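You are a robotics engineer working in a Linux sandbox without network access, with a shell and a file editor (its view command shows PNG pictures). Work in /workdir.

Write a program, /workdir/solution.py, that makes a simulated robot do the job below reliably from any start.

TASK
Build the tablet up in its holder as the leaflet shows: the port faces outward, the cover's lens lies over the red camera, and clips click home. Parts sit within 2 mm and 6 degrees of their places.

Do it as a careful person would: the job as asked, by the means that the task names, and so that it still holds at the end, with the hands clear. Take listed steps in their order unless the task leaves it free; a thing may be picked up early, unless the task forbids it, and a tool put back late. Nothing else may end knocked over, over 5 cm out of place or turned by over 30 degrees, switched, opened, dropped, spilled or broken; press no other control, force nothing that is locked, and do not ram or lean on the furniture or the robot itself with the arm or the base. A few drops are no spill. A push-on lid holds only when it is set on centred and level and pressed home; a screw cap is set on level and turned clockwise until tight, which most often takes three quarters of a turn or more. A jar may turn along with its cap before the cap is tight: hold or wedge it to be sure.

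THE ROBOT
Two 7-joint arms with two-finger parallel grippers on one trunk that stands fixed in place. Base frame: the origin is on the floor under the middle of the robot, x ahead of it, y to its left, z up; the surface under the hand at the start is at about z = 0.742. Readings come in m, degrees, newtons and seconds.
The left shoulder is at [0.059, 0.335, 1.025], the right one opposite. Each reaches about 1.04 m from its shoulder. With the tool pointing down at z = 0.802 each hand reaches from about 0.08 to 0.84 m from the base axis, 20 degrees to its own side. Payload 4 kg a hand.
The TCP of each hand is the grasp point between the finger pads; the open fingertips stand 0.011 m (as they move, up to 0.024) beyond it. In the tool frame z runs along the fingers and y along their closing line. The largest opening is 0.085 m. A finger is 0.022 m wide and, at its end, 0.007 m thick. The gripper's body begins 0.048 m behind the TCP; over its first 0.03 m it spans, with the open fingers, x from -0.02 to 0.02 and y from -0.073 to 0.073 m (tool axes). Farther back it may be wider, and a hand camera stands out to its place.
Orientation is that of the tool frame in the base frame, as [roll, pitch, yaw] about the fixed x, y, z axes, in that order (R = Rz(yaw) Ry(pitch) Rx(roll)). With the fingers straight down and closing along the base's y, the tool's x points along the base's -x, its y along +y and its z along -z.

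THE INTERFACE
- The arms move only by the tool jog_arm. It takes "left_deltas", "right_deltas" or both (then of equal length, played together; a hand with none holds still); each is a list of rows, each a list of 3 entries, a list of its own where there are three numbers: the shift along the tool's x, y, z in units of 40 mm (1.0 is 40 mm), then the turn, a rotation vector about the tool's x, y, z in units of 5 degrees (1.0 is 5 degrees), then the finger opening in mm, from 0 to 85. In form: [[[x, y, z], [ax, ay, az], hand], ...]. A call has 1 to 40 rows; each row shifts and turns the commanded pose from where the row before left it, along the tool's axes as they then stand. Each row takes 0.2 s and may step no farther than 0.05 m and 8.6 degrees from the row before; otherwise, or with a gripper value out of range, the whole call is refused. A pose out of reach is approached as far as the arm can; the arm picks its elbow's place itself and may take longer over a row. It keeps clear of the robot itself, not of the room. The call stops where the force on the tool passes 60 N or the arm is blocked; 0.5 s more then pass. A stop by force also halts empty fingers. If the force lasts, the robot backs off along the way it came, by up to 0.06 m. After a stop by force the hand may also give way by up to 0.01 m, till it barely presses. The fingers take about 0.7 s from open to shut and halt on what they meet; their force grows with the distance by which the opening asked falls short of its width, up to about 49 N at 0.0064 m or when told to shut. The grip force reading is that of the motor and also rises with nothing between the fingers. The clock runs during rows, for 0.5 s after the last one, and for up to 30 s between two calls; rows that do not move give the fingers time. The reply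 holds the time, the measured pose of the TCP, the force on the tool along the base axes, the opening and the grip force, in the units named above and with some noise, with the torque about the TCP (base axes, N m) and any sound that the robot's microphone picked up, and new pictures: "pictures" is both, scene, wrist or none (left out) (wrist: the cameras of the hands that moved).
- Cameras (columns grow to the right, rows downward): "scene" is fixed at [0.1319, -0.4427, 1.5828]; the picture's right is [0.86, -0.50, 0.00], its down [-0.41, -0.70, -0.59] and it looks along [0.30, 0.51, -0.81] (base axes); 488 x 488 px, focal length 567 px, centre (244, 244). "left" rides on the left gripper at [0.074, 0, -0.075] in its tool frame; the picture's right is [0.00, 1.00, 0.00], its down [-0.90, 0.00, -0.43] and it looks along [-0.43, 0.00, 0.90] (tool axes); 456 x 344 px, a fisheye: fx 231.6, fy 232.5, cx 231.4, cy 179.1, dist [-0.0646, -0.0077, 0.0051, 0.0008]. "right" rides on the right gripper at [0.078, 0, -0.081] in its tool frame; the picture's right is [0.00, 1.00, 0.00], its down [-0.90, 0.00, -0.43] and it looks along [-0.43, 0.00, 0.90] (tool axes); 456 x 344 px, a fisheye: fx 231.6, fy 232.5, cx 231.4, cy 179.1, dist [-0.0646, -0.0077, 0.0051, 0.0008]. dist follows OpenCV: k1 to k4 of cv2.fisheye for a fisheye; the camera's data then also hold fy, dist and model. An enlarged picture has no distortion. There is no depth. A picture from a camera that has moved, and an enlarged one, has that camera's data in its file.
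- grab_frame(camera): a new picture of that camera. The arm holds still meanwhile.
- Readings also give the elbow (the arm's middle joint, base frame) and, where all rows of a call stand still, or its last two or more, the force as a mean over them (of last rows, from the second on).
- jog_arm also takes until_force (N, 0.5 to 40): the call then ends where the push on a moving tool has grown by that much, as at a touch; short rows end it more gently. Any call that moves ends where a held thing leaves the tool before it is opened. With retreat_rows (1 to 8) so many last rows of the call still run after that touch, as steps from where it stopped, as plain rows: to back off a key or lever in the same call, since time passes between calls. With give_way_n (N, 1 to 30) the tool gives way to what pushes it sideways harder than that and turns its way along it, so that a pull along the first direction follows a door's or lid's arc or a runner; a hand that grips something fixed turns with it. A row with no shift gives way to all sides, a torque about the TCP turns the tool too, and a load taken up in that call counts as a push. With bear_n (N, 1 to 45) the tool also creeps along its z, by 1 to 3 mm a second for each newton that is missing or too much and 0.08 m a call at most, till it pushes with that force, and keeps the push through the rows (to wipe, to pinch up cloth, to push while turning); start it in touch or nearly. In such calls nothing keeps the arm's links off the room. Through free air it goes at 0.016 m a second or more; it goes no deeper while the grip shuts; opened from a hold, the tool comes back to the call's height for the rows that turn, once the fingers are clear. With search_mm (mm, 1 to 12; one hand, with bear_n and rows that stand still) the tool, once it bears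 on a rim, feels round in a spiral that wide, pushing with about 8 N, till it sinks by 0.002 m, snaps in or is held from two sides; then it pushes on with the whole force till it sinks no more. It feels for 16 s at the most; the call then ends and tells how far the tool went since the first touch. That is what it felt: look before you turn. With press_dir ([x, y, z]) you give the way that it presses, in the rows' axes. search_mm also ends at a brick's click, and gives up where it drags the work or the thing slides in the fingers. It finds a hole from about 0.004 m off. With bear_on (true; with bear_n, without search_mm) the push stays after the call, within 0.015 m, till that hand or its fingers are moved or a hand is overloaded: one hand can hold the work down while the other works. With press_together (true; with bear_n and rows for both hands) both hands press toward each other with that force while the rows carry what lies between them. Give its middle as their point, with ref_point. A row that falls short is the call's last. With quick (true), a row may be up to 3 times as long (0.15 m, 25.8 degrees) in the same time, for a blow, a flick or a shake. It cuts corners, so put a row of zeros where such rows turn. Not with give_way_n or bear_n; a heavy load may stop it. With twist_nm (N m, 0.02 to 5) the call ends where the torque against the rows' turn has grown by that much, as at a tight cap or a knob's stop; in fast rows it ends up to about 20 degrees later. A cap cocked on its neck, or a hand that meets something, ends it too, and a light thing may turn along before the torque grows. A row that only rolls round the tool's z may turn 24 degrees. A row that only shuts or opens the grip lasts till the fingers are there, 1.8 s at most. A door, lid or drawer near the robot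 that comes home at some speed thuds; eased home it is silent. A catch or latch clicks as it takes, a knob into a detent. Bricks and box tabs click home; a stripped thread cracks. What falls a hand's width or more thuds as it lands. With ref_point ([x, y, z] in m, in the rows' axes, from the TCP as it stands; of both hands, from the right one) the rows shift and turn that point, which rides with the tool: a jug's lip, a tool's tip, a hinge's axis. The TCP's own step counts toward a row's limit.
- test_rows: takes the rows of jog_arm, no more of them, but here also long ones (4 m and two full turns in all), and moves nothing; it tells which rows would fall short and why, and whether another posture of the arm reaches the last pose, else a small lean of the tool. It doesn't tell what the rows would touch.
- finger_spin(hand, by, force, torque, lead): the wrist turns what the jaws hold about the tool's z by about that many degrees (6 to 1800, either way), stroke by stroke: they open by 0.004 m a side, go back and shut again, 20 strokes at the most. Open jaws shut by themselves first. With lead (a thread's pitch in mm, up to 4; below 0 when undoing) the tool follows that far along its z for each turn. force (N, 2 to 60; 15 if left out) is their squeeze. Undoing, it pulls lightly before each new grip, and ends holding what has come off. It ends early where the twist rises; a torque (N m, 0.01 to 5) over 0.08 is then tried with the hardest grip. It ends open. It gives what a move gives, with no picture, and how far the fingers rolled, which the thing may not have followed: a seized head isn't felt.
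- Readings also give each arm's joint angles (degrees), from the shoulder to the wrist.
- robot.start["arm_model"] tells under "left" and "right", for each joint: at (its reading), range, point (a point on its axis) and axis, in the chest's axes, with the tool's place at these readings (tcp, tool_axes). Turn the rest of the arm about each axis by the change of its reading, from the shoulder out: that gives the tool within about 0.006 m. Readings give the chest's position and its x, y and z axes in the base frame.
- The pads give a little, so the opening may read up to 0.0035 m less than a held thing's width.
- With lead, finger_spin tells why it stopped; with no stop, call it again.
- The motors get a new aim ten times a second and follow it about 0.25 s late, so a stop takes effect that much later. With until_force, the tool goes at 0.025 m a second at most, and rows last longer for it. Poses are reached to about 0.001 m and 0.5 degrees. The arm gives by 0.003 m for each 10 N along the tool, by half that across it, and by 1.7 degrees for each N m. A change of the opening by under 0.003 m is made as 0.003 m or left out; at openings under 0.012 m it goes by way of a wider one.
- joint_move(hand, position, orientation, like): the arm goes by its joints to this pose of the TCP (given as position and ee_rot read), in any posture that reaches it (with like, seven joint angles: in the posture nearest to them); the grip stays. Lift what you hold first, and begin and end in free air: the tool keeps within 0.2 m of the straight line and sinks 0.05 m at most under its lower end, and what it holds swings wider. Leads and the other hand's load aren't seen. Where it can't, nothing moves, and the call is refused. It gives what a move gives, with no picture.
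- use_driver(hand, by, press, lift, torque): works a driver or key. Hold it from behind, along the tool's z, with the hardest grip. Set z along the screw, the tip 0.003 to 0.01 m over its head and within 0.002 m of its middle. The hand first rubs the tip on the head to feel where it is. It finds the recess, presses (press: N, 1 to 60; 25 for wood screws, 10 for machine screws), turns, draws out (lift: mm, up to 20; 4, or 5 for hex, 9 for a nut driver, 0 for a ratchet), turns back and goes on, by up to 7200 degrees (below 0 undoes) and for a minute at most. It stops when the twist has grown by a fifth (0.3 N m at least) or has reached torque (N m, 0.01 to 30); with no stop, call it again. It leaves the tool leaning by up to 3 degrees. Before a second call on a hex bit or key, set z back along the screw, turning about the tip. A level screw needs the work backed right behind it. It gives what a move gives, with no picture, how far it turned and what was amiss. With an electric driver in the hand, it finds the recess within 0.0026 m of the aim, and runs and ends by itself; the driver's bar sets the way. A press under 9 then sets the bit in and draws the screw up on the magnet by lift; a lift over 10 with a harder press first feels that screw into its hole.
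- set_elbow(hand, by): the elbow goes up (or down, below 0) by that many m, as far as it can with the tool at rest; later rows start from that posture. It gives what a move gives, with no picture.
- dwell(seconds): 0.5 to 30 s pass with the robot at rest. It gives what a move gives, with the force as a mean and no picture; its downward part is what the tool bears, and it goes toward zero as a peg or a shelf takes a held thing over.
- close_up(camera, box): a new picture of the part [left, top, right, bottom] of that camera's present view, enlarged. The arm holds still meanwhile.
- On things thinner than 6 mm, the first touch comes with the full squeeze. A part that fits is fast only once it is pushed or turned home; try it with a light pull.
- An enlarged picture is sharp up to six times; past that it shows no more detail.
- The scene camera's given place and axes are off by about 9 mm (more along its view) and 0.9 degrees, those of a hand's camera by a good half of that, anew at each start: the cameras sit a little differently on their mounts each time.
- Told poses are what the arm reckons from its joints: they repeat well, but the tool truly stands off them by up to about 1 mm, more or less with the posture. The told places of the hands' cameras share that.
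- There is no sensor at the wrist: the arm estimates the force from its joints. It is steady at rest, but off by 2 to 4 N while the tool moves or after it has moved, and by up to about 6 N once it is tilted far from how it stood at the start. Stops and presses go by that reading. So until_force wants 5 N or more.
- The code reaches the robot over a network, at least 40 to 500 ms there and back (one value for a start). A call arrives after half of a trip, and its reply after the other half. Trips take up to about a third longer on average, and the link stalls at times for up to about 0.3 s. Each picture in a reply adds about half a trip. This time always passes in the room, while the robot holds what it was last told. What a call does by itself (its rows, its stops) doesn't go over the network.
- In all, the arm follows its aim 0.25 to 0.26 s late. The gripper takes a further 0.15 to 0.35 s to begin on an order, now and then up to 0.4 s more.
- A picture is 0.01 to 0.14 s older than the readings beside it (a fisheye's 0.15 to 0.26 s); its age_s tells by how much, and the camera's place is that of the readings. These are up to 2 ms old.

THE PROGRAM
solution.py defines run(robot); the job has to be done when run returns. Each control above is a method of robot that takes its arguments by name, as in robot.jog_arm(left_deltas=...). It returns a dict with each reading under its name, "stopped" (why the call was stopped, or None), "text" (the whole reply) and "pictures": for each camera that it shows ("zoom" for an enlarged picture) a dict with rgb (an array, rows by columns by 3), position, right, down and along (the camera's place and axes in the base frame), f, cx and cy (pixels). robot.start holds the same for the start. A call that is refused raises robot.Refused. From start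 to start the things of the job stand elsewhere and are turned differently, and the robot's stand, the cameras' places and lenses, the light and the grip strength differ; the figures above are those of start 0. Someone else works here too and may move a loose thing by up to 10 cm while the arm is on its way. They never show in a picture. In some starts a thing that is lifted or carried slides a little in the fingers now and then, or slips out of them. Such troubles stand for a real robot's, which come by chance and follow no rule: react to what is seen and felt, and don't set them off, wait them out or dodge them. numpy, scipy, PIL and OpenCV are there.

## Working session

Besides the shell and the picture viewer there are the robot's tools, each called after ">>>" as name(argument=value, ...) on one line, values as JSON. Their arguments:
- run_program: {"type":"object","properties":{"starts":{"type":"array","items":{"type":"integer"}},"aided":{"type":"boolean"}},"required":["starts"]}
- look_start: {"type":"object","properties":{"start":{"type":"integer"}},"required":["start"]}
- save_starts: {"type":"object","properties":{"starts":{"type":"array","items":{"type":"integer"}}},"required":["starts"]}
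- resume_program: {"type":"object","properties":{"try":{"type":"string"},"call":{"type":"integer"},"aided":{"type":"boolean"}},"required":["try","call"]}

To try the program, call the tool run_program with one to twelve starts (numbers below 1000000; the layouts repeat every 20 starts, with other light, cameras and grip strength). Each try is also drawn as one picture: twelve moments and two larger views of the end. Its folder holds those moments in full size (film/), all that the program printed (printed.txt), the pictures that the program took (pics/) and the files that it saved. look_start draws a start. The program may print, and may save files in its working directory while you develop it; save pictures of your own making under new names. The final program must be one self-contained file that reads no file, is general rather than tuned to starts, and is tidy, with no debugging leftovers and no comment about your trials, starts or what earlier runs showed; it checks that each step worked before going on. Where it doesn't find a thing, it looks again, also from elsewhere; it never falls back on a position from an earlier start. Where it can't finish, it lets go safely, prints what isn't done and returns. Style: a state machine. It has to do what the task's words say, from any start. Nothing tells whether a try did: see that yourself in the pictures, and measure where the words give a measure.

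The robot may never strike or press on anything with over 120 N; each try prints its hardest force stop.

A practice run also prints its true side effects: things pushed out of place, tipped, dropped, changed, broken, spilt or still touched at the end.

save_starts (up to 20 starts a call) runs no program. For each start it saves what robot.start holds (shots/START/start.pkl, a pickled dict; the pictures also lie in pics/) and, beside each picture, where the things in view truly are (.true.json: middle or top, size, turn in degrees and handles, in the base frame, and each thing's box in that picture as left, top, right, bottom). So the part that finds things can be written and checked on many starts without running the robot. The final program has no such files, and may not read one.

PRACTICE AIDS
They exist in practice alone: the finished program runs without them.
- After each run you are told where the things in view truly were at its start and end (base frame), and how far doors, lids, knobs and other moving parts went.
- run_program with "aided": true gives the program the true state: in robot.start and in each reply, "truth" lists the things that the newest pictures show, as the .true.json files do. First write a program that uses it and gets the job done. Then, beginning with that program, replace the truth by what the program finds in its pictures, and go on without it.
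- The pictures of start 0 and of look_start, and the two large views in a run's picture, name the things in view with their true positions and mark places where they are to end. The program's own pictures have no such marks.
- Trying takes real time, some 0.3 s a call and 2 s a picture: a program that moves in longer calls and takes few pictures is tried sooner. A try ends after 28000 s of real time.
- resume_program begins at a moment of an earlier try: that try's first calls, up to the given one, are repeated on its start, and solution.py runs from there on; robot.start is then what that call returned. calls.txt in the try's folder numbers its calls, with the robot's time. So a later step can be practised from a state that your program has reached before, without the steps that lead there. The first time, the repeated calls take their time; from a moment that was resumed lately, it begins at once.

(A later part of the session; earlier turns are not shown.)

View /workdir/w/a.png

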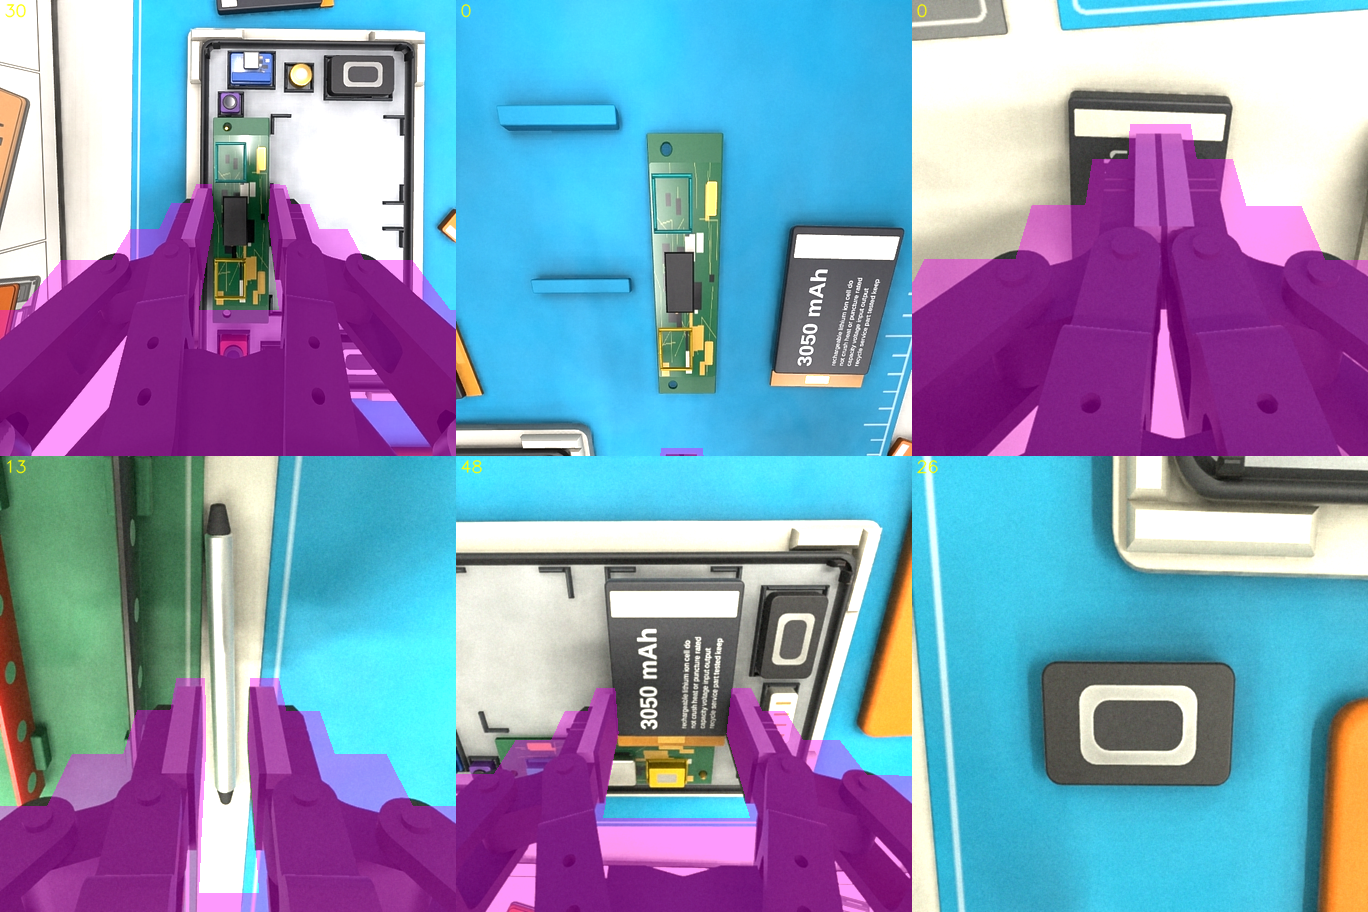

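```bash
cd /workdir && wc -l src/* && cat src/a_geometry.py src/b_models.py
```

```text
  190 src/a_geometry.py
  155 src/b_models.py
  259 src/c_vision.py
  207 src/d_arm.py
   64 src/e_setup.py
  115 src/f_grips.py
  443 src/g_job.py
 1433 total
import itertools
from dataclasses import dataclass
from enum import Enum, auto

import cv2
import numpy as np
from scipy.optimize import least_squares
from scipy.spatial.transform import Rotation


# ----------------------------------------------------------------- geometry

def frame(rotation=np.eye(3), position=(0, 0, 0)):
    out = np.eye(4)
    out[:3, :3] = rotation
    out[:3, 3] = position
    return out


def pose(x=0.0, y=0.0, z=0.0, yaw=0.0):
    c, s = np.cos(np.radians(yaw)), np.sin(np.radians(yaw))
    return np.array([[c, -s, 0, x], [s, c, 0, y], [0, 0, 1, z], [0, 0, 0, 1.0]])


def twist(six):
    """The frame for a shift (mm) and a rotation vector (degrees)."""
    return frame(cv2.Rodrigues(np.radians(np.asarray(six[3:], float)))[0], six[:3])


def untwist(t):
    return np.r_[t[:3, 3], Rotation.from_matrix(t[:3, :3]).as_rotvec(degrees=True)]


def inverse(t):
    return frame(t[:3, :3].T, -t[:3, :3].T @ t[:3, 3])


def apply(t, points):
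    return np.asarray(points) @ t[:3, :3].T + t[:3, 3]


def lifted(t, by):
    return pose(z=by) @ t


def yaw_of(t):
    return np.degrees(np.arctan2(t[1, 0], t[0, 0]))


def tilt_of(t):
    return np.degrees(np.arccos(np.clip(t[2, 2], -1, 1)))


def levelled(t):
    return pose(*t[:3, 3], yaw_of(t))


def wrap(angle, period=360.0):
    return (angle + period / 2) % period - period / 2


def apart(a, b):
    """The level distance between two frames."""
    return float(np.linalg.norm(a[:2, 3] - b[:2, 3]))


def lattice(xs, ys, z=0.0):
    x, y = np.meshgrid(xs, ys)
    return np.stack([x, y, np.full_like(x, z, dtype=float)], -1)


class Solid:
    """An upright prism with rounded corners; with no height it is a print on what lies below.

    `trust` weighs its edges in a fit. A bevelled top rises by `ridge` over the edges that are seen.
    """

    def __init__(self, colour, x, y, w, h, bottom, top=None, radius=0.0, trust=1.0, ridge=0.0):
        self.colour, self.trust, self.ridge = colour, trust, ridge
        self.bottom = bottom
        self.top = bottom + 0.02 if top is None else top
        self.middle, self.half = np.array([x, y], float), np.array([w, h]) / 2
        self.radius = radius
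        angles = np.radians(np.arange(0, 360, 15 if radius else 90))
        self.normals = np.c_[np.cos(angles), np.sin(angles)]
        self.offsets = self.normals @ self.middle + abs(self.normals) @ (self.half - radius) + radius

    def moved(self, x, y, z):
        return Solid(self.colour, *(self.middle + (x, y)), *(2 * self.half), self.bottom + z, self.top + z,
                     self.radius, self.trust, self.ridge)

    def outline(self, step):
        """Points along the outline, sharp corners left out, and their outward normals."""
        core = self.half - self.radius
        points, normals = [], []
        for quarter in range(4):
            axis = quarter % 2
            out = np.eye(2)[axis] * (1 if quarter < 2 else -1)
            along = np.array([-out[1], out[0]])
            reach = core[1 - axis] - max(0.0, 0.7 - self.radius)
            count = int(2 * reach / step + 0.5)
            for k in range(count):
                points.append(out * self.half[axis] + along * reach * ((2 * k + 1) / count - 1))
                normals.append(out)
            count = int(np.pi / 2 * self.radius / step + 0.5) if self.radius > 1.4 else 0
            for k in range(count):
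                angle = np.pi / 2 * (k + 0.5) / count
                normals.append(out * np.cos(angle) + along * np.sin(angle))
                points.append(core * (out + along) + self.radius * normals[-1])
        return np.reshape(points, (-1, 2)) + self.middle, np.reshape(normals, (-1, 2))

    def entry(self, origins, rays):
        """How far each downward ray goes till it enters (inf if never), and if by the top."""
        upper = (self.top - origins[:, 2]) / rays[:, 2]
        lower = (self.bottom - origins[:, 2]) / rays[:, 2]
        a = origins[:, :2] + upper[:, None] * rays[:, :2]
        b = origins[:, :2] + lower[:, None] * rays[:, :2]
        near = np.flatnonzero(((np.minimum(a, b) <= self.middle + self.half)
                               & (np.maximum(a, b) >= self.middle - self.half)).all(1))
        distance, by_top = np.full(len(rays), np.inf), np.zeros(len(rays), bool)
        if len(near):
            out_a = a[near] @ self.normals.T - self.offsets
            out_b = b[near] @ self.normals.T - self.offsets
            cut = out_a / np.where(out_a == out_b, 1e-9, out_a - out_b)
            enter = np.where(out_a > 0, np.where(out_b > 0, 2.0, cut), 0.0).max(1)
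            leave = np.where((out_a <= 0) & (out_b > 0), cut, 1.0).min(1)
            depth = upper[near] + enter * (lower[near] - upper[near])
            distance[near] = np.where(enter <= leave, depth, np.inf)
            by_top[near] = enter == 0
        return distance, by_top


class Model:
    """A thing made of solids. Its origin lies under its middle; `period` is its symmetry."""

    def __init__(self, solids, period=360, face=None, step=0.8):
        self.solids, self.period = solids, period
        self.size = 2 * np.max([abs(s.middle) + s.half for s in solids], 0)
        self.height = max(s.top for s in solids)
        self.face = self.height if face is None else face
        self.radius = np.linalg.norm(self.size) / 2
        self.corners = lattice(*np.outer(self.size / 2, (-1, 1))).reshape(-1, 3)
        self.box = Solid('', 0, 0, *self.size, min(s.bottom for s in solids), self.height)
        points, normals, owners, trust = [], [], [], []
        for k, s in enumerate(solids):
            if not s.trust:
                continue
            xy, out = s.outline(step)
            for z, weight in [(s.top, 1.0), (s.bottom, 0.5)][:2 if s.top - s.bottom > 0.3 else 1]:
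                points += [(*p, z) for p in xy]
                normals += [(*n, 0.0) for n in out]
                owners += [k] * len(xy)
                trust += [weight * s.trust] * len(xy)
        self.points, self.normals = np.reshape(points, (-1, 3)), np.reshape(normals, (-1, 3))
        self.owners, self.trust = np.array(owners), np.array(trust)

    def footprint(self, margin, step):
        """Points that cover the model's underside and a margin round it."""
        reach = self.size / 2 + margin
        return lattice(*(np.linspace(-r, r, int(2 * r / step) + 2) for r in reach)).reshape(-1, 3)


def cast(scene, origins, rays):
    """Follows rays into a list of (model, frame).

    Gives the first solid on each ray, counted through the whole list (-1 for none),
    the distance to it, and whether it is met on its top.
    """
    origins = np.broadcast_to(origins, rays.shape)
    index, nearest = np.full(len(rays), -1), np.full(len(rays), np.inf)
    on_top, count = np.zeros(len(rays), bool), 0
    for model, at in scene:
        local_origins, local_rays = apply(inverse(at), origins), rays @ at[:3, :3]
        local_rays[:, 2] = np.minimum(local_rays[:, 2], -1e-3)
        near = np.flatnonzero(model.box.entry(local_origins, local_rays)[0] < np.inf)
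        local_origins, local_rays = local_origins[near], local_rays[near]
        for number, solid in enumerate(model.solids if len(near) else (), count):
            distance, by_top = solid.entry(local_origins, local_rays)
            closer = distance < nearest[near]
            hit = near[closer]
            index[hit], nearest[hit], on_top[hit] = number, distance[closer], by_top[closer]
        count += len(model.solids)
    return index, nearest, on_top


def highest(scene, points):
    """The height of the scene over each of the points (-inf where there is nothing)."""
    origins = np.c_[points[:, :2], np.full(len(points), 2000.0)]
    index, distance, _ = cast(scene, origins, np.tile([0.0, 0.0, -1.0], (len(points), 1)))
    return 2000.0 - distance + np.array([s.ridge for model, _ in scene for s in model.solids])[index]


# ------------------------------------------------------------------- the kit

COLOURS = {
    'black': (52, 51, 51), 'floor': (135, 135, 135), 'cream': (170, 165, 155),
    'white': (192, 187, 177), 'steel': (158, 155, 152), 'gold': (180, 145, 76),
    'red': (154, 55, 51), 'purple': (89, 61, 116), 'blue': (47, 76, 133),
    'navy': (10, 14, 33), 'teal': (48, 130, 127), 'yellow': (196, 165, 51),
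    'orange': (198, 112, 48), 'amber': (160, 108, 48), 'green': (52, 92, 60),
    'pale green': (107, 132, 112), 'finger': (30, 30, 30),
}
METALS = ('steel', 'gold')


def fence(colour, x, y, w, h, bottom, top, wall, ridge):
    """Four bars round an opening of w by h."""
    dx, dy = (w + wall) / 2, (h + wall) / 2
    bars = [(x + s * dx, y, wall, h + 2 * wall) for s in (-1, 1)] + [(x, y + s * dy, w + 2 * wall, wall) for s in (-1, 1)]
    return [Solid(colour, *bar, bottom, top, trust=0.5, ridge=ridge) for bar in bars]


def tablet_model():
    """The frame in its holder; the origin is on the frame's floor, the main board's side is +y."""
    pockets = [('black', -81, -30, 22, 36, 4.6), ('black', 81, -30, 22, 36, 4.6), ('red', -78, 42, 15, 15, 4.9),
               ('white', -83, 10, 12, 28, 2.9), ('purple', 64.5, 45, 11, 11, 4.8), ('blue', 85, 33, 18, 24, 4.9),
               ('gold', 81, 5, 13, 13, 4)]
    solids = [Solid('cream', 0, 0, 223.5, 143.5, -12, -3, 5, trust=0.2),
              Solid('floor', 0, 0, 200, 120, -3, 0, trust=0),
              Solid('pale green', 0, 39, 108, 30, 0, radius=1.5)]
    solids += fence('black', 0, 0, 195.6, 115.6, -2.9, 2.4, 4.7, 0.6)
    for colour, x, y, w, h, inset in pockets:
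        solids.append(Solid(colour, x, y, w - inset, h - inset, 0, radius=4.4 if colour == 'gold' else 0.8))
        solids += fence('black', x, y, w + 0.5, h + 0.5, 0, 1.4, 2.1, 1.0)
    for sx, sy in itertools.product((-1, 1), repeat=2):
        for x in (-33, 33):
            solids.append(Solid('black', x + sx * 25.35, -18 + sy * 33.3, 2.2, 12, 0, 1.4, trust=0.5, ridge=1.0))
            solids.append(Solid('black', x + sx * 20.3, -18 + sy * 38.3, 12, 2.2, 0, 1.4, trust=0.5, ridge=1.0))
        solids.append(Solid('black', sx * 98.5, sy * 54, 2.5, 5, 0, 6.5, trust=0))
        solids.append(Solid('black', sx * 94, sy * 58.5, 5, 2.5, 0, 6.5, trust=0))
        solids.append(Solid('cream', sx * 106.5, sy * 53.5, 6, 31, -3, 1, trust=0))
        solids.append(Solid('cream', sx * 90, sy * 66.5, 26, 6, -3, 1, trust=0))
    solids += [Solid('gold', x, 47, 3, 3, 0, 6, 1.5, trust=0) for x in (-50, 50)]
    return Model(solids, face=0.5, step=1.5)


def camera_model(colour, side, height, lens, glass):
    return Model([Solid(colour, 0, 0, side, side, 0, height - 2.1, 1.5),
                  Solid('black', 0, 0, lens, lens, height - 1.6, height - 0.6, lens / 2),
                  Solid('navy', 0, 0, glass, glass, height - 0.1, radius=glass / 2, trust=0.2)], 90, step=0.5)


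def module_model(colour, top):
    return Model([Solid(colour, 0, 0, 18.1, 13.1, 0, 4.1, 1), Solid(top, 0, 0, 10, 6, 4.6)], 180, step=0.6)


def board_model():
    solids = [Solid('green', 0, 0, 110, 30, 0, 1.7, 1.5), Solid('black', 0, 3, 26, 13, 2, 3.7, trust=0.3)]
    for side, colour in ((-1, 'yellow'), (1, 'teal')):
        solids += fence(colour, side * 31, 5.5, 19, 14, 2, 3.4, 1.2, 0.6)
        solids.append(Solid('gold', side * 33, -11, 12, 4, 2.1, trust=0.5))
    return Model(solids, face=2, step=1.0)


def cover_model():
    solids = [Solid('orange', 0, 0, 204.8, 124.6, 0, 7.8, 7), Solid('black', 0, 0, 120, 28, 9, 20.5, 9, trust=0.5),
              Solid('black', -78, 42, 22, 22, 9, 9.6, 4)]
    for side in (-1, 1):
        solids += [Solid('black', side * 35, y, 10, 2.4, 9, 13.7, trust=0.5) for y in (-36.3, -47.7)]
        solids.append(Solid('black', side * 56.5, -42, 2.2, 9, 9, 13, trust=0.3))
    return Model(solids, face=10, step=1.5)


def port_model():
    """The socket points along +x; the printed pads and chips are its clearest marks."""
    solids = [Solid('blue', 0, 0, 17.5, 23.5, 0, 2.6, 1.5), Solid('blue', -5.5, 0, 5, 22.4, 2.6, 6),
              Solid('steel', 4.1, 0, 9.2, 8.5, 2.6, 5.6, 0.8, trust=0.3)]
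    marks = [('white', 4.7, -9.45, 2, 2.25), ('yellow', -1.5, 6.8, 1.15, 3.4), ('yellow', 6.5, -5.6, 1.4, 2.3),
             ('black', 3.8, 7.3, 1, 3.1), ('black', 1, -8.4, 2.2, 2.8)]
    return Model(solids + [Solid(*mark, 3, radius=0.4, trust=1.5) for mark in marks], face=3, step=0.5)


def pen_model():
    """Flat slices through the pen's axis and along its crest."""
    solids = [Solid('steel', 0, 0, 93.6, 7.4, 3.8, trust=0.15), Solid('steel', 0, 0, 93.6, 3.5, 7)]
    for side in (-1, 1):
        solids += [Solid('black', side * x, 0, 2.6, w, 3.8) for x, w in ((48.1, 6.2), (50.7, 5.3), (53.3, 4.3))]
        solids.append(Solid('black', side * 48.3, 0, 3, 3.5, 6.9))
    return Model(solids, 180, face=5, step=0.6)


TABLET, BOARD, PORT, COVER, PEN = tablet_model(), board_model(), port_model(), cover_model(), pen_model()
SPEAKER = Model([Solid('black', 0, 0, 22, 36, 0, 6.4, 3), Solid('steel', 0, 0, 14, 22, 6.9, radius=3.3),
                 Solid('black', 0, 0, 9, 17, 6.95, radius=3)], 180)
ANTENNA = Model([Solid('white', 0, 0, 12.2, 28.2, 0, 5.4, 2)]
                + [Solid('gold', 0, y, 7, 1.6, 5.9, trust=0.5) for y in (-9, -3, 3, 9)], 180, step=0.6)
MOTOR = Model([Solid('gold', 0, 0, 12.7, 12.7, 0, 5.5, 6.35), Solid('steel', 0, 0, 7.2, 7.2, 6, radius=3.6)],
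              15, step=0.5)
LARGE_CAMERA, SMALL_CAMERA = camera_model('red', 15, 8, 11.4, 7.4), camera_model('purple', 11, 7, 8.4, 5.4)
MODEM, READER = module_model('teal', 'black'), module_model('yellow', 'steel')
SHIELD = Model([Solid('steel', 0, 0, 29.8, 16.9, 0, 4, 1)], 180)
BATTERY = Model([Solid('black', 0, -4, 48, 66, 0, 5.2, 2), Solid('amber', 0, 33.1, 48, 8.2, 0, 1.7),
                 Solid('gold', 0, 33, 12, 4, 2.1, trust=0.3), Solid('white', 0, -29.3, 44, 9, 5.9)], step=1.2)
BRIDGE = Model([Solid('orange', 0, 0, 14.1, 17.1, 0, 3.4, 1)]
               + [Solid('steel', 0, y, 10, 4.5, 4) for y in (-5, 5)], 180, step=0.6)


@dataclass(eq=False)
class Part:
    """A step of the leaflet: what goes where, and how it is handled."""

    name: str
    model: Model
    place: tuple              # x, y and z of its underside in the tablet
    widths: tuple             # across x and across y; None where it is not gripped that way
    rim: float                # height of the gripped faces
    top: float                # height at which it is pressed
    clip: float = 0.0         # how high its clips hold it till they click
    drop: float = 0.8         # how far it may fall into its place
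    lowest: float = -1.2      # the fingertips stay above this height on it

    @property
    def slot(self):
        return pose(*self.place)

    @property
    def thin(self):
        """Whether it is too low for the flats of upright fingers."""
        return self.rim < 3


PARTS = [
    Part('left speaker', SPEAKER, (-81, -30, 0), (22, 36), 7, 7),
    Part('right speaker', SPEAKER, (81, -30, 0), (22, 36), 7, 7),
    Part('large camera', LARGE_CAMERA, (-78, 42, 0), (15, 15), 6.4, 8),
    Part('antenna', ANTENNA, (-83, 10, 0), (12, 28), 6, 6),
    Part('small camera', SMALL_CAMERA, (64.5, 45, 0), (11, 11), 5.4, 7),
    Part('port board', PORT, (85, 33, 0), (17.5, 23), 5.7, 5.8),
    Part('vibration motor', MOTOR, (81, 5, 0), (12.6, 12.6), 6, 6),
    Part('main board', BOARD, (0, 39, 0), (None, 30), 2, 4, drop=4.5),
    Part('modem', MODEM, (31, 44.5, 2), (18, 13), 4.5, 4.8, clip=1.5),
    Part('card reader', READER, (-31, 44.5, 2), (18, 13), 4.5, 4.8, clip=1.5),
    Part('shield can', SHIELD, (0, 42, 2), (30, 17), 4.5, 4.6, clip=1.5),
    Part('left battery', BATTERY, (-33, -18, 0), (48, None), 6, 6),
    Part('right battery', BATTERY, (33, -18, 0), (48, None), 6, 6),
    Part('left bridge', BRIDGE, (-33, 21.5, 2.4), (14, 17), 4, 4.3, clip=1.5),
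    Part('right bridge', BRIDGE, (33, 21.5, 2.4), (14, 17), 4, 4.3, clip=1.5),
    Part('cover', COVER, (0, 0, 3), (None, 28), 22, 22, clip=0.9, lowest=11.5),
    Part('pen', PEN, (0, -42, 12.2), (None, 7.6), 4.6, 7.6, clip=1.5),
]


def assembly(parts):
    """The tablet with these parts in their places."""
    return Model(TABLET.solids + [s.moved(*p.place) for p in parts for s in p.model.solids], face=0.5, step=1.2)
```

```bash
cd /workdir && cat src/c_vision.py
```

```text
# -------------------------------------------------------------------- vision

WIDE, NARROW = (2.4, 1.6, 1.0, 0.6, 0.5), (0.8, 0.6, 0.5)      # how far edges are sought, round by round


class Picture:
    """A picture with its camera's frame (x right, y down, z along), colours evened out by `gain`."""

    def __init__(self, data, mount=np.eye(4), gain=1.0):
        self.data, self.gain = data, gain
        axes = Rotation.from_matrix(np.c_[data['right'], data['down'], data['along']]).as_matrix()
        self.told = frame(axes, 1000 * np.asarray(data['position']))
        self.camera = self.told @ mount
        self.image = cv2.GaussianBlur(np.float32(data['rgb'] * gain), (0, 0), 0.8)
        self.blockers = []

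    @property
    def eye(self):
        return self.camera[:3, 3]

    def project(self, points, camera=None):
        camera, d = self.camera if camera is None else camera, self.data
        q = (points - camera[:3, 3]) @ camera[:3, :3]
        if d.get('model') == 'fisheye':
            r = np.hypot(q[..., 0], q[..., 1])
            angle = np.arctan2(r, q[..., 2])
            scale = angle * np.polyval([*d['dist'][::-1], 1], angle ** 2) / np.maximum(r, 1e-9)
        else:
            scale = 1 / np.maximum(q[..., 2], 1e-3)
        focal = np.array([d['f'], d.get('fy', d['f'])])
        return q[..., :2] * scale[..., None] * focal + (d['cx'], d['cy'])

    def scale(self, point):
        """Pixels for each millimetre at that point."""
        return self.data['f'] / max((point - self.eye) @ self.camera[:3, 2], 1.0)

    def inside(self, pixels, margin=2):
        rows, columns = self.image.shape[:2]
        return ((pixels > margin) & (pixels < (columns - margin, rows - margin))).all(-1)

    def sample(self, pixels):
        at = np.float32(pixels - 0.5)
        return cv2.remap(self.image, at[..., 0], at[..., 1], cv2.INTER_LINEAR,
                         borderMode=cv2.BORDER_REPLICATE)


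def likeness(image, colour, shiny=False):
    """From 0 to 1, how well each pixel fits a colour, allowing for shade and shine."""
    colour = np.float32(colour)
    total, wanted = image.sum(-1, keepdims=True) + 45, colour.sum() + 45
    hue = (((image + 15) / total - (colour + 15) / wanted) ** 2).sum(-1) / 0.085 ** 2
    light = (np.log(total[..., 0] / wanted) / (0.9 if shiny else 0.55)) ** 2
    return np.float32(1 / (1 + (hue + light) ** 2))


def edge_field(image, floor):
    """The edges' direction as a doubled-angle vector whose length saturates at 1."""
    root = np.sqrt(image + 4)
    gx, gy = (cv2.Sobel(root, cv2.CV_32F, *axis, scale=0.125) for axis in ((1, 0), (0, 1)))
    xx, yy, xy = (cv2.GaussianBlur(p.sum(-1), (0, 0), 0.6) for p in (gx * gx, gy * gy, gx * gy))
    return np.dstack([xx - yy, 2 * xy]) / (xx + yy + floor ** 2)[..., None]


class Plan:
    """Part of a picture, redrawn as the plane z = 0 of `base` looks from above."""

    def __init__(self, picture, base, half, density):
        self.picture, self.base, self.density = picture, base, density
        self.counts = np.ceil(np.broadcast_to(half, 2) * density).astype(int)
        grid = lattice(*(np.arange(-n, n + 1) / density for n in self.counts))
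        pixels = picture.project(apply(base, grid))
        self.seen = picture.inside(pixels)
        shrink = picture.scale(base[:3, 3]) / density
        source = picture.image
        if shrink > 1.5:
            source = cv2.GaussianBlur(source, (0, 0), 0.45 * shrink)
        at = np.float32(pixels - 0.5)
        self.image = cv2.remap(source, at[..., 0], at[..., 1], cv2.INTER_LINEAR,
                               borderMode=cv2.BORDER_REPLICATE)
        self.edges = np.float32(edge_field(self.image, 0.3) * self.seen[..., None])
        self.colours = {}

    def colour(self, name):
        if name not in self.colours:
            self.colours[name] = likeness(self.image, COLOURS[name], name in METALS) * self.seen
        return self.colours[name]

    def match(self, model, yaw, ray):
        """How well the model, turned by yaw and seen along the ray, fits at each pixel."""
        turn = pose(z=-model.face, yaw=yaw)
        counts = np.ceil((abs(turn[:2, :2]) @ model.size / 2 + 2) * self.density + 2).astype(int)
        grid = lattice(*(np.arange(-n, n + 1) / self.density for n in counts))
        rays = np.tile(ray, (grid.size // 3, 1))
        index, _, on_top = cast([(model, turn)], grid.reshape(-1, 3) - 100 * rays, rays)
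        index, on_top = index.reshape(grid.shape[:2]), on_top.reshape(grid.shape[:2])
        names = np.array([s.colour for s in model.solids] + [''])[index]
        shades = np.float32([COLOURS[s.colour] for s in model.solids] + [(0, 255, 255)])[index]
        edges = np.float32(edge_field(cv2.GaussianBlur(shades, (0, 0), 0.6), 1.0))
        edges /= np.linalg.norm(edges, axis=2).sum()

        def spread(image, kernel):
            border = counts[1], counts[1], counts[0], counts[0]
            return cv2.matchTemplate(cv2.copyMakeBorder(image, *border, cv2.BORDER_CONSTANT),
                                     kernel, cv2.TM_CCORR)

        colours, weights = 0.0, 0.0
        for name in sorted(set(names[on_top]) - {''}):
            patch = np.float32((names == name) & on_top)
            weight = np.sqrt(patch.sum())
            colours = colours + weight * np.log(spread(self.colour(name), patch / patch.sum()).clip(0) + 0.03)
            weights += weight
        return spread(self.edges, edges).clip(0) * np.exp(colours / weights)

    def search(self, model, yaws, count=1):
        """The best places of the model in this plane, as (score, frame), the best first."""
        ray = (self.base[:3, 3] - self.picture.eye) @ self.base[:3, :3]
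        best, best_yaw = np.zeros(self.seen.shape, np.float32), np.zeros(self.seen.shape)
        for yaw in yaws:
            score = self.match(model, yaw, ray / np.linalg.norm(ray))
            best_yaw[score > best] = yaw
            best = np.maximum(best, score)
        found = []
        for _ in range(count):
            row, column = np.unravel_index(best.argmax(), best.shape)
            x, y = (np.array([column, row]) - self.counts) / self.density
            found.append((float(best[row, column]), self.base @ pose(x, y, -model.face, best_yaw[row, column])))
            cv2.circle(best, (int(column), int(row)), int(0.6 * model.size.min() * self.density), 0, -1)
        return found


class Edges:
    """Those edges of a model that a picture should show, and where they are found in it."""

    def __init__(self, picture, model, at, others=()):
        self.picture = picture
        scene = [(model, at), *others, *picture.blockers]
        names = np.array([s.colour for m, _ in scene for s in m.solids] + [''])
        shades = np.float32([COLOURS.get(name, (0, 0, 0)) for name in names])
        shown = np.flatnonzero(picture.inside(picture.project(apply(at, model.points)), 6))
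        points, normals = model.points[shown], model.normals[shown]
        inner, _, inner_top = cast(scene, picture.eye, apply(at, points - 0.3 * normals) - picture.eye)
        outer, _, outer_top = cast(scene, picture.eye, apply(at, points + 0.7 * normals) - picture.eye)
        keep = (inner == model.owners[shown]) & (names[inner] != names[outer]) & (names[outer] != 'finger')
        self.points, self.normals, self.trust = points[keep], normals[keep], model.trust[shown][keep]
        self.within = (shades[inner] * np.where(inner_top, 1, 0.6)[:, None])[keep]
        self.beyond = (shades[outer] * np.where(outer_top, 1, 0.6)[:, None])[keep]
        self.open = (outer < 0)[keep]
        self.signed = (~np.isin(names[inner], METALS) & (inner_top | (names[inner] == 'black')))[keep]
        self.scale = picture.scale(at[:3, 3])

    def find(self, at, reach):
        """Looks for each edge across its line, up to `reach` mm from where `at` puts it."""
        if not len(self.points):
            self.pixels, self.across, self.weight = np.zeros((0, 2)), np.zeros((0, 2)), np.zeros(0)
            return
        project = self.picture.project
        pixels = project(apply(at, self.points))
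        along = project(apply(at, self.points + 0.1 * np.cross((0, 0, 1), self.normals))) - pixels
        outward = project(apply(at, self.points + 0.1 * self.normals)) - pixels
        across = along[:, ::-1] * (1, -1) / np.linalg.norm(along, axis=1, keepdims=True)
        across *= np.sign((across * outward).sum(1, keepdims=True))
        span = max(1.5, reach * self.scale)
        steps = np.arange(-np.ceil(2 * span) - 3, np.ceil(2 * span) + 4) / 2
        profile = self.picture.sample(pixels[:, None] + across[:, None] * steps[:, None])
        change, steps = profile[:, :-4] - profile[:, 4:], steps[2:-2]
        wanted = self.within - np.where(self.open[:, None], profile[:, -1], self.beyond)
        wanted /= np.linalg.norm(wanted, axis=1, keepdims=True) + 1e-6
        strength = np.where(self.signed[:, None], (change * wanted[:, None]).sum(2),
                            np.linalg.norm(change, axis=2))
        peak = (strength[:, 1:-1] >= strength[:, :-2]) & (strength[:, 1:-1] > strength[:, 2:])
        merit = np.where(peak, strength[:, 1:-1] * (1 - 0.4 * (steps[1:-1] / span) ** 2), 0)
        k, rows = merit.argmax(1) + 1, np.arange(len(pixels))
        before, top, after = (strength[rows, k + shift] for shift in (-1, 0, 1))
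        offset = steps[k] + np.clip(0.25 * (before - after) / np.minimum(before - 2 * top + after, -1e-6), -0.3, 0.3)
        self.pixels, self.across = pixels + across * offset[:, None], across
        self.weight = self.trust * np.clip((merit.max(1) - 3) / 8, 0, 1)

    def errors(self, at, camera=None):
        """How far the found edges lie from the model's, in mm."""
        pixels = self.picture.project(apply(at, self.points), camera)
        return ((pixels - self.pixels) * self.across).sum(1) / self.scale

    def residuals(self, at, reach, camera=None):
        """The errors, robustly squashed and so weighed that a picture counts as a few readings."""
        errors, knee = self.errors(at, camera), max(0.3 * reach, 0.35 / self.scale)
        squashed = np.sign(errors) * knee * np.sqrt(np.log1p((errors / knee) ** 2))
        return squashed * np.sqrt(self.weight * 16 / max(self.trust.sum(), 30)) / 0.08

    def support(self, at):
        """The share of the edges that are found where the model has them."""
        close = abs(self.errors(at)) < max(0.3, 0.7 / self.scale)
        return float((self.trust * close * (self.weight > 0.2 * self.trust)).sum() / max(self.trust.sum(), 1e-6))


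def fit(pictures, model, start, sigma, others=(), reaches=WIDE[1:]):
    """Moves a model till its edges lie on those in the pictures.

    `sigma` tells how far it may lie from `start` along and about its own axes.
    Gives the frame and the share of its edges that are confirmed.
    """
    at = start
    for number, reach in enumerate(reaches):
        if number in (0, len(reaches) - 2):
            views = [Edges(p, model, at, others) for p in pictures]
        for view in views:
            view.find(at, reach)

        def residuals(six):
            trial = start @ twist(six)
            return np.concatenate([v.residuals(trial, reach) for v in views] + [six / np.asarray(sigma)])

        at = start @ twist(least_squares(residuals, untwist(inverse(start) @ at), max_nfev=12).x)
    return at, min(view.support(at) for view in views)


def along_ray(picture, at, rise):
    """The frame that looks the same in the picture but lies higher by `rise`."""
    ray = at[:3, 3] - picture.eye
    return pose(*(ray * rise / ray[2])) @ at


def scan(picture, model, middle, half, count=1, finer=1.0):
    """The likeliest places of a model that lies, turned any way, on the level of `middle`."""
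    length = model.size.max()
    density = finer * (1.4 if length < 40 else 0.8 if length < 150 else 0.5)
    yaws = np.arange(0, model.period, min(15, np.degrees(6 / density / length)))
    return Plan(picture, pose(*middle[:2], middle[2] + model.face), half, density).search(model, yaws, count)


def pinpoint(picture, model, guess, rises=(0,)):
    """The best match of a model close to a guess, as (score, frame)."""
    density = min(4, 160 / model.size.max())
    found = [Plan(picture, lifted(along_ray(picture, guess, rise), model.face), model.size / 2 + 8, density)
             .search(model, np.arange(-4, 5) * min(2.5, 80 / model.size.max()))[0] for rise in rises]
    return max(found, key=lambda f: f[0])


def fit_freely(pictures, model, guess, others):
    """Like `fit`, for a thing that may be propped up.

    A small thing is taken as level unless it fits clearly better otherwise; one picture tells little of its height.
    """
    large = model.radius > 30
    deep, leans = large or len(pictures) > 1, np.where(model.size[::-1] > 10, 3, 0.1)
    sigma = (3, 3, 3 if deep else 0.1, *(leans if large else (0.4, 0.4)), 5)
    at, support = fit(pictures, model, guess, sigma, others, reaches=NARROW)
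    if support < 0.85:
        at, support = max((at, support), fit(pictures, model, guess, sigma, others), key=lambda f: f[1])
    best = support + (0.08 if large else 0.15)
    for drop, axis in itertools.product((2, -2, 6, -6), (0, 1)):
        angle = np.degrees(2 * drop / model.size[1 - axis])
        if deep and best < 0.85 and abs(angle) < 25:
            start = guess @ twist(np.eye(6)[3 + axis] * angle)
            trial = fit(pictures, model, start, (3, 3, 3, *leans, 5), others, reaches=WIDE)
            if trial[1] > best:
                (at, support), best = trial, trial[1]
    return at, support
```

```bash
cd /workdir && cat src/d_arm.py src/e_setup.py
```

```text
# ---------------------------------------------------------------------- arms

TABLE_Z = 742.0
FLOOR_RISE = 11.8         # of the frame's floor over the mat
CRUISE = 850.0
LEAFLET_GAP, LEAFLET_LEAN = 150.0, 0.3
FINGER_HALF, FINGER_THICK = 11.0, 7.5
HOME_JOINTS = [-35, 5, 0, 101, 0, 74, 160]
FLIP = np.diag([-1.0, 1.0, -1.0, 1.0])
HULL = np.array([(x, side * y, z) for side in (-1, 1) for x, y, z in
                 ((12, 35, -22), (-12, 35, -22), (22, 62, 48), (-22, 62, 48), (-105, 22, 70), (50, 30, 130))])


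class Setback(Exception):
    """A step did not go as planned."""


def tip_depth(opening):
    """How far the fingertips stand below the TCP at this opening."""
    return np.sqrt(57.5 ** 2 - (opening / 2 - 5.6) ** 2) - 33.35


def fingers(opening):
    """What the gripper hides from its camera."""
    low = -tip_depth(opening)
    links = [(23, 7.9, low), (23, 16, low + 16), (26, 26, low + 34), (30, 40, low + 50)]
    return Model([Solid('finger', 0, side * (opening + thick - 0.4) / 2, width, thick, bottom, 70, trust=0)
                  for side in (-1, 1) for width, thick, bottom in links]
                 + [Solid('finger', 0, 0, 42, 146, 46, 70, trust=0)])


def pads(narrow, wide, margin=0.3):
    """Points of the hand's frame that the undersides of the fingers sweep between two openings."""
    outside = wide / 2 + FINGER_THICK + margin
    across = np.r_[np.linspace(narrow / 2 + 0.3, outside, 11), outside + 4, outside + 8]
    rise = np.r_[np.zeros(11), 8, 14] - tip_depth(narrow)
    return np.array([(x, side * y, z) for x in np.linspace(-1, 1, 23) * (FINGER_HALF + margin)
                     for side in (-1, 1) for y, z in zip(across, rise)])


def headroom(scene, at, points):
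    """How far the scene rises above these points of a frame, at the most."""
    points = apply(at, points)
    return (highest(scene, points) - points[:, 2]).max()


class Arm:
    """One arm. Its hand frame lies in the TCP with z up the wrist and the camera on the -x side."""

    def __init__(self, robot, side):
        self.robot, self.side = robot, side
        self.sign = 1 if side == 'left' else -1
        self.shoulder = np.array([59.0, 335.0 * self.sign, 1025.0])
        self.opening, self.clicks = 85.0, 0
        self.read(robot.start)
        self.aim = self.at        # the commanded pose, which the rows step on from
        self.wide = Picture(robot.start['pictures'][side])
        self.camera = inverse(self.at) @ self.wide.told
        self.mount, self.gain, self.tablet = np.eye(4), 1.0, None

    def read(self, reply):
        turn = Rotation.from_euler('xyz', reply[self.side + '_ee_rot'], degrees=True).as_matrix()
        self.at = frame(turn, 1000 * np.asarray(reply[self.side + '_position'])) @ FLIP
        self.width = 1000 * reply[self.side + '_gripper_width']
        self.squeeze = reply[self.side + '_gripper_force']
        heard = ' '.join(line for line in reply.get('text', '').splitlines() if line.startswith('heard'))
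        self.clicks += 'snap' in heard or 'click' in heard
        self.reply = reply

    def holds(self, width):
        return self.squeeze > 6 and -3.5 < self.width - width < 2

    def wind(self, at):
        """How far the wrist is wound from its stop with the hand there, in degrees."""
        x, y = at[:2, 3] - self.shoulder[:2]
        return (self.sign * (yaw_of(at) - np.degrees(np.arctan2(y, x))) + 25) % 360 - 25

    def reaches(self, at):
        wrist = apply(at, (0, 0, 310)) - self.shoulder
        across = self.sign * at[1, 3] + 0.9 * (at[0, 3] - 250) + 20
        return 262 < np.linalg.norm(wrist) < 724 and across > 0 and 3 < self.wind(at) < 325

    def exposure(self, at):
        """How far the hand there reaches into the room where the leaflets may stand."""
        if self.tablet is None:
            return 0.0
        x, _, z = apply(at, HULL).T
        return max(0.0, (x - LEAFLET_LEAN * (z - TABLE_Z)).max() - self.tablet[0, 3] - LEAFLET_GAP)

    def nearest(self, at):
        """That pose, drawn towards the middle of the arm's range till it is reached."""
        way = np.array([420.0, 250.0 * self.sign]) - at[:2, 3]
        tries = (pose(*(way * share)) @ at for share in np.linspace(0, 1, 41))
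        return next((p for p in tries if self.reaches(p)), None)

    def route(self, start, goal, step):
        """Poses from one to the other, turning the way round that the wrist allows."""
        bearings = [np.degrees(np.arctan2(*(p[1::-1, 3] - self.shoulder[1::-1]))) for p in (start, goal)]
        turn = self.sign * (self.wind(goal) - self.wind(start)) + wrap(bearings[1] - bearings[0])
        leans = [untwist(inverse(levelled(p)) @ p) for p in (start, goal)]
        shift = goal[:3, 3] - start[:3, 3]
        angle = np.hypot(turn, np.linalg.norm(leans[1] - leans[0]))
        count = int(max(np.linalg.norm(shift) / step, angle / 8)) + 1
        return [pose(*(start[:3, 3] + k * shift), yaw_of(start) + k * turn) @ twist(leans[0] + k * (leans[1] - leans[0]))
                for k in np.arange(1, count + 1) / count]

    def move(self, *goals, opening=None, step=40.0, rest=0, **options):
        """Goes through the goals and rests for so many rows; gives the reason of a stop, or None."""
        self.opening = self.opening if opening is None else float(np.clip(opening, 0, 85))
        poses = [self.aim]
        for goal in goals:
            poses += self.route(poses[-1], goal, step)
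        poses += poses[-1:] * rest
        steps = [untwist(FLIP @ inverse(a) @ b @ FLIP) for a, b in zip(poses, poses[1:])]
        rows = [[(s[:3] / 40).tolist(), (s[3:] / 5).tolist(), self.opening] for s in steps]
        for first in range(0, len(rows), 40):
            self.read(self.robot.jog_arm(**{self.side + '_deltas': rows[first:first + 40]}, **options))
            if self.reply['stopped']:
                break
        stopped, self.aim = self.reply['stopped'], poses[-1]
        if stopped or 'bear_n' in options:
            self.aim = lifted(self.aim, self.at[2, 3] - self.aim[2, 3])
        if self.miss(self.aim) > (1.5 if stopped else 20):
            self.aim = self.at
        return stopped

    def rise(self, height, step=20.0):
        """Goes straight up till the TCP is at least that high."""
        for _ in range(2):
            if self.at[2, 3] < height - 2:
                self.move(lifted(self.aim, height - self.aim[2, 3]), step=step)

    def travel(self, goal, height, opening=None):
        """Rises to that height, goes over the goal and down to it, turning clear of the leaflets."""
        if goal is None:
            raise Setback(f'the {self.side} arm does not reach that far')
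        legs = []
        if apart(self.aim, goal) > 25 or abs(self.wind(goal) - self.wind(self.aim)) > 20:
            legs = [lifted(at, max(0.0, height - at[2, 3])) for at in (self.aim, goal)]
            if max(map(self.exposure, self.route(*legs, 40))) > max(map(self.exposure, legs)) + 1:
                legs[1:1] = [pose(min(0.0, self.tablet[0, 3] + 50 - at[0, 3])) @ at for at in legs]
        stopped = self.move(*legs, goal, opening=opening, rest=3)
        if not stopped and self.miss(goal) > 2:
            self.aim = self.at
            stopped = self.move(goal, rest=3)
        if stopped or self.miss(goal) > 4:
            self.aim = self.at
            raise Setback(f'the {self.side} arm did not get there ({stopped or "out of reach"})')
        self.aim = goal @ twist(0.3 * untwist(inverse(goal) @ self.at))

    def miss(self, goal):
        error = untwist(inverse(goal) @ self.at)
        return np.linalg.norm(error * (1, 1, 1, 0.5, 0.5, 0.5))

    def look(self, point, half):
        """An enlarged picture that shows `half` mm to each side of the point."""
        camera = self.at @ self.camera @ self.mount
        rows, columns = self.wide.image.shape[:2]
        reach = int(np.clip(half * self.wide.data['f'] / np.linalg.norm(point - camera[:3, 3]), 36, rows / 2))
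        u, v = np.clip(self.wide.project(point, camera), reach, (columns - reach, rows - reach)).astype(int).tolist()
        reply = self.robot.close_up(camera=self.side, box=[u - reach, v - reach, u + reach, v + reach])
        picture = Picture(reply['pictures']['zoom'], self.mount, self.gain)
        picture.hand = picture.told @ inverse(self.camera)
        picture.blockers = [(fingers(self.width), picture.hand)]
        return picture

    def viewpoint(self, point, distance, yaw, slant=0.0, lean=0.0, aside=0.0):
        """The hand's pose from which its camera sees the point at a slant from the vertical."""
        hand = pose(yaw=yaw) @ twist((0, 0, 0, 0, lean, 0))
        eye = point + apply(pose(yaw=yaw), (-distance * np.sin(np.radians(slant)), aside,
                                            distance * np.cos(np.radians(slant))))
        return pose(*(eye - apply(hand, (self.camera @ self.mount)[:3, 3]))) @ hand

    def overlook(self, point, distance, yaw):
        """A pose in reach for looking down on the point, turned near to yaw and clear of the leaflets."""
        views = [(0.004 * abs(turn) + 0.03 * slant, self.viewpoint(point, distance, yaw + turn, slant))
                 for turn in range(-180, 180, 15) for slant in (4, 15, 27, 38)]
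        views = [(cost + 0.1 * self.exposure(at), at) for cost, at in views if self.reaches(at)]
        return min(views, key=lambda view: view[0])[1] if views else None

    def feel(self, goal):
        """Creeps down towards the goal; gives the height of the TCP where it rests on something, or None."""
        if not self.move(goal, step=1.0, until_force=6):
            return None
        self.move(lifted(self.aim, -1.5))
        return self.at[2, 3]

    def sink(self, goal):
        """Goes to a goal nearby, and sees to it that the hand does not end above it."""
        self.move(goal)
        for _ in range(2):
            if self.at[2, 3] > goal[2, 3] + 0.3:
                self.move(lifted(self.aim, goal[2, 3] - self.at[2, 3]))

    def park(self):
        """Goes up and to its own side, into the posture from which the whole table is reached."""
        home = pose(350, 500 * self.sign, 1050, 50 * self.sign)
        if self.miss(home) > 10:
            self.rise(900, 40)
            self.move(home)
        if self.miss(home) > 10 or abs(self.reply[self.side + '_joint angles'][-1] - HOME_JOINTS[-1]) > 60:
            angles = Rotation.from_matrix((home @ FLIP)[:3, :3]).as_euler('xyz', degrees=True)
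            self.read(self.robot.joint_move(hand=self.side, position=(home[:3, 3] / 1000).tolist(),
                                            orientation=angles.tolist(), like=HOME_JOINTS))
            self.aim = self.at


# --------------------------------------------------------------- calibration

CALIBRATION_VIEWS = [(240, 0, 12, 0, 0), (200, 0, 10, 0, 60), (200, 0, 10, 0, -60), (240, 0, 32, -20, 0),
                     (210, 90, 8, 0, 0), (170, 180, 10, 0, 0), (300, 180, 8, 0, 0)]


def spot_tablet(arm):
    """The tablet's rough frame, from high views."""
    for x, y in ((540, 0), (540, 150), (540, -150), (380, 0)):
        middle = pose(x, y, TABLE_Z + FLOOR_RISE)
        arm.travel(arm.nearest(arm.viewpoint(middle[:3, 3], 380, 0, 12)), CRUISE, opening=85)
        picture = arm.look(middle[:3, 3], 230)
        _, rough = Plan(picture, middle, 250, 0.35).search(TABLET, range(0, 360, 4))[0]
        at, support = settle_on_tablet(picture, rough, range(-30, 31, 6), (-3, -1.5, 0, 1.5, 3))
        if support > 0.45:
            return pose(*at[:2, 3], middle[2, 3], yaw_of(at))
    raise Setback('the tablet was not found')


def settle_on_tablet(picture, guess, depths, yaws):
    """Where the tablet seems to be in a picture whose camera is only roughly known."""
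    found = [Plan(picture, along_ray(picture, guess, depth), (135, 95), 0.6).search(TABLET, yaws)[0]
             for depth in depths]
    return fit([picture], TABLET, max(found, key=lambda f: f[0])[1], (5, 5, 5, 1, 1, 2), reaches=WIDE)


def calibrate(arm, guess):
    """Finds how the camera sits on the hand, and where this arm reckons the tablet to be."""
    views, unknowns, arm.tablet = [], np.zeros(10), guess

    def solve(height, doubt):
        def residuals(x):
            tablet = guess @ pose(*x[6:])
            seen = [v.residuals(tablet, reach, v.picture.told @ twist(x[:6])) for v in views]
            return np.concatenate([*seen, x[:6] / (8, 8, 15, 1, 1, 1), [(tablet[2, 3] - height) / doubt]])

        for reach in (30, 3, 0.6):
            unknowns[:] = least_squares(residuals, unknowns).x
        arm.mount, arm.tablet = twist(unknowns[:6]), guess @ pose(*unknowns[6:])

    for distance, yaw, slant, lean, aside in CALIBRATION_VIEWS:
        middle = arm.tablet[:3, 3]
        arm.travel(arm.nearest(arm.viewpoint(middle, distance, yaw * arm.sign, slant, lean, aside)), CRUISE, opening=85)
        picture = arm.look(middle, 120)
        depths = (-5, 0, 5) if views else range(-30, 31, 6)
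        at, support = settle_on_tablet(picture, arm.tablet, depths, (-1.5, 0, 1.5))
        if support > 0.5:
            views.append(Edges(picture, TABLET, at))
            views[-1].find(at, 0.6)
            solve(guess[2, 3], 3)
            floor = picture.sample(picture.project(apply(at, lattice(np.arange(-50, 51, 5), np.arange(-45, 15, 5)))))
            arm.gain = arm.gain * (np.array(COLOURS['floor']) / np.median(floor, (0, 1))) ** (1 / len(views))
    if len(views) < 4:
        raise Setback(f'the {arm.side} camera could not be calibrated')
    bay = min((arm.tablet @ pose(x, -25) for x in (-33, 33)), key=lambda p: -arm.sign * p[1, 3])
    above = pose(*bay[:2, 3], bay[2, 3] + tip_depth(0) + 10)
    arm.travel(above, CRUISE, opening=0)
    height = arm.feel(lifted(above, -25))
    arm.rise(CRUISE)
    if height is None:
        raise Setback('the floor of the frame was not felt')
    solve(height - tip_depth(0), 0.05)
```

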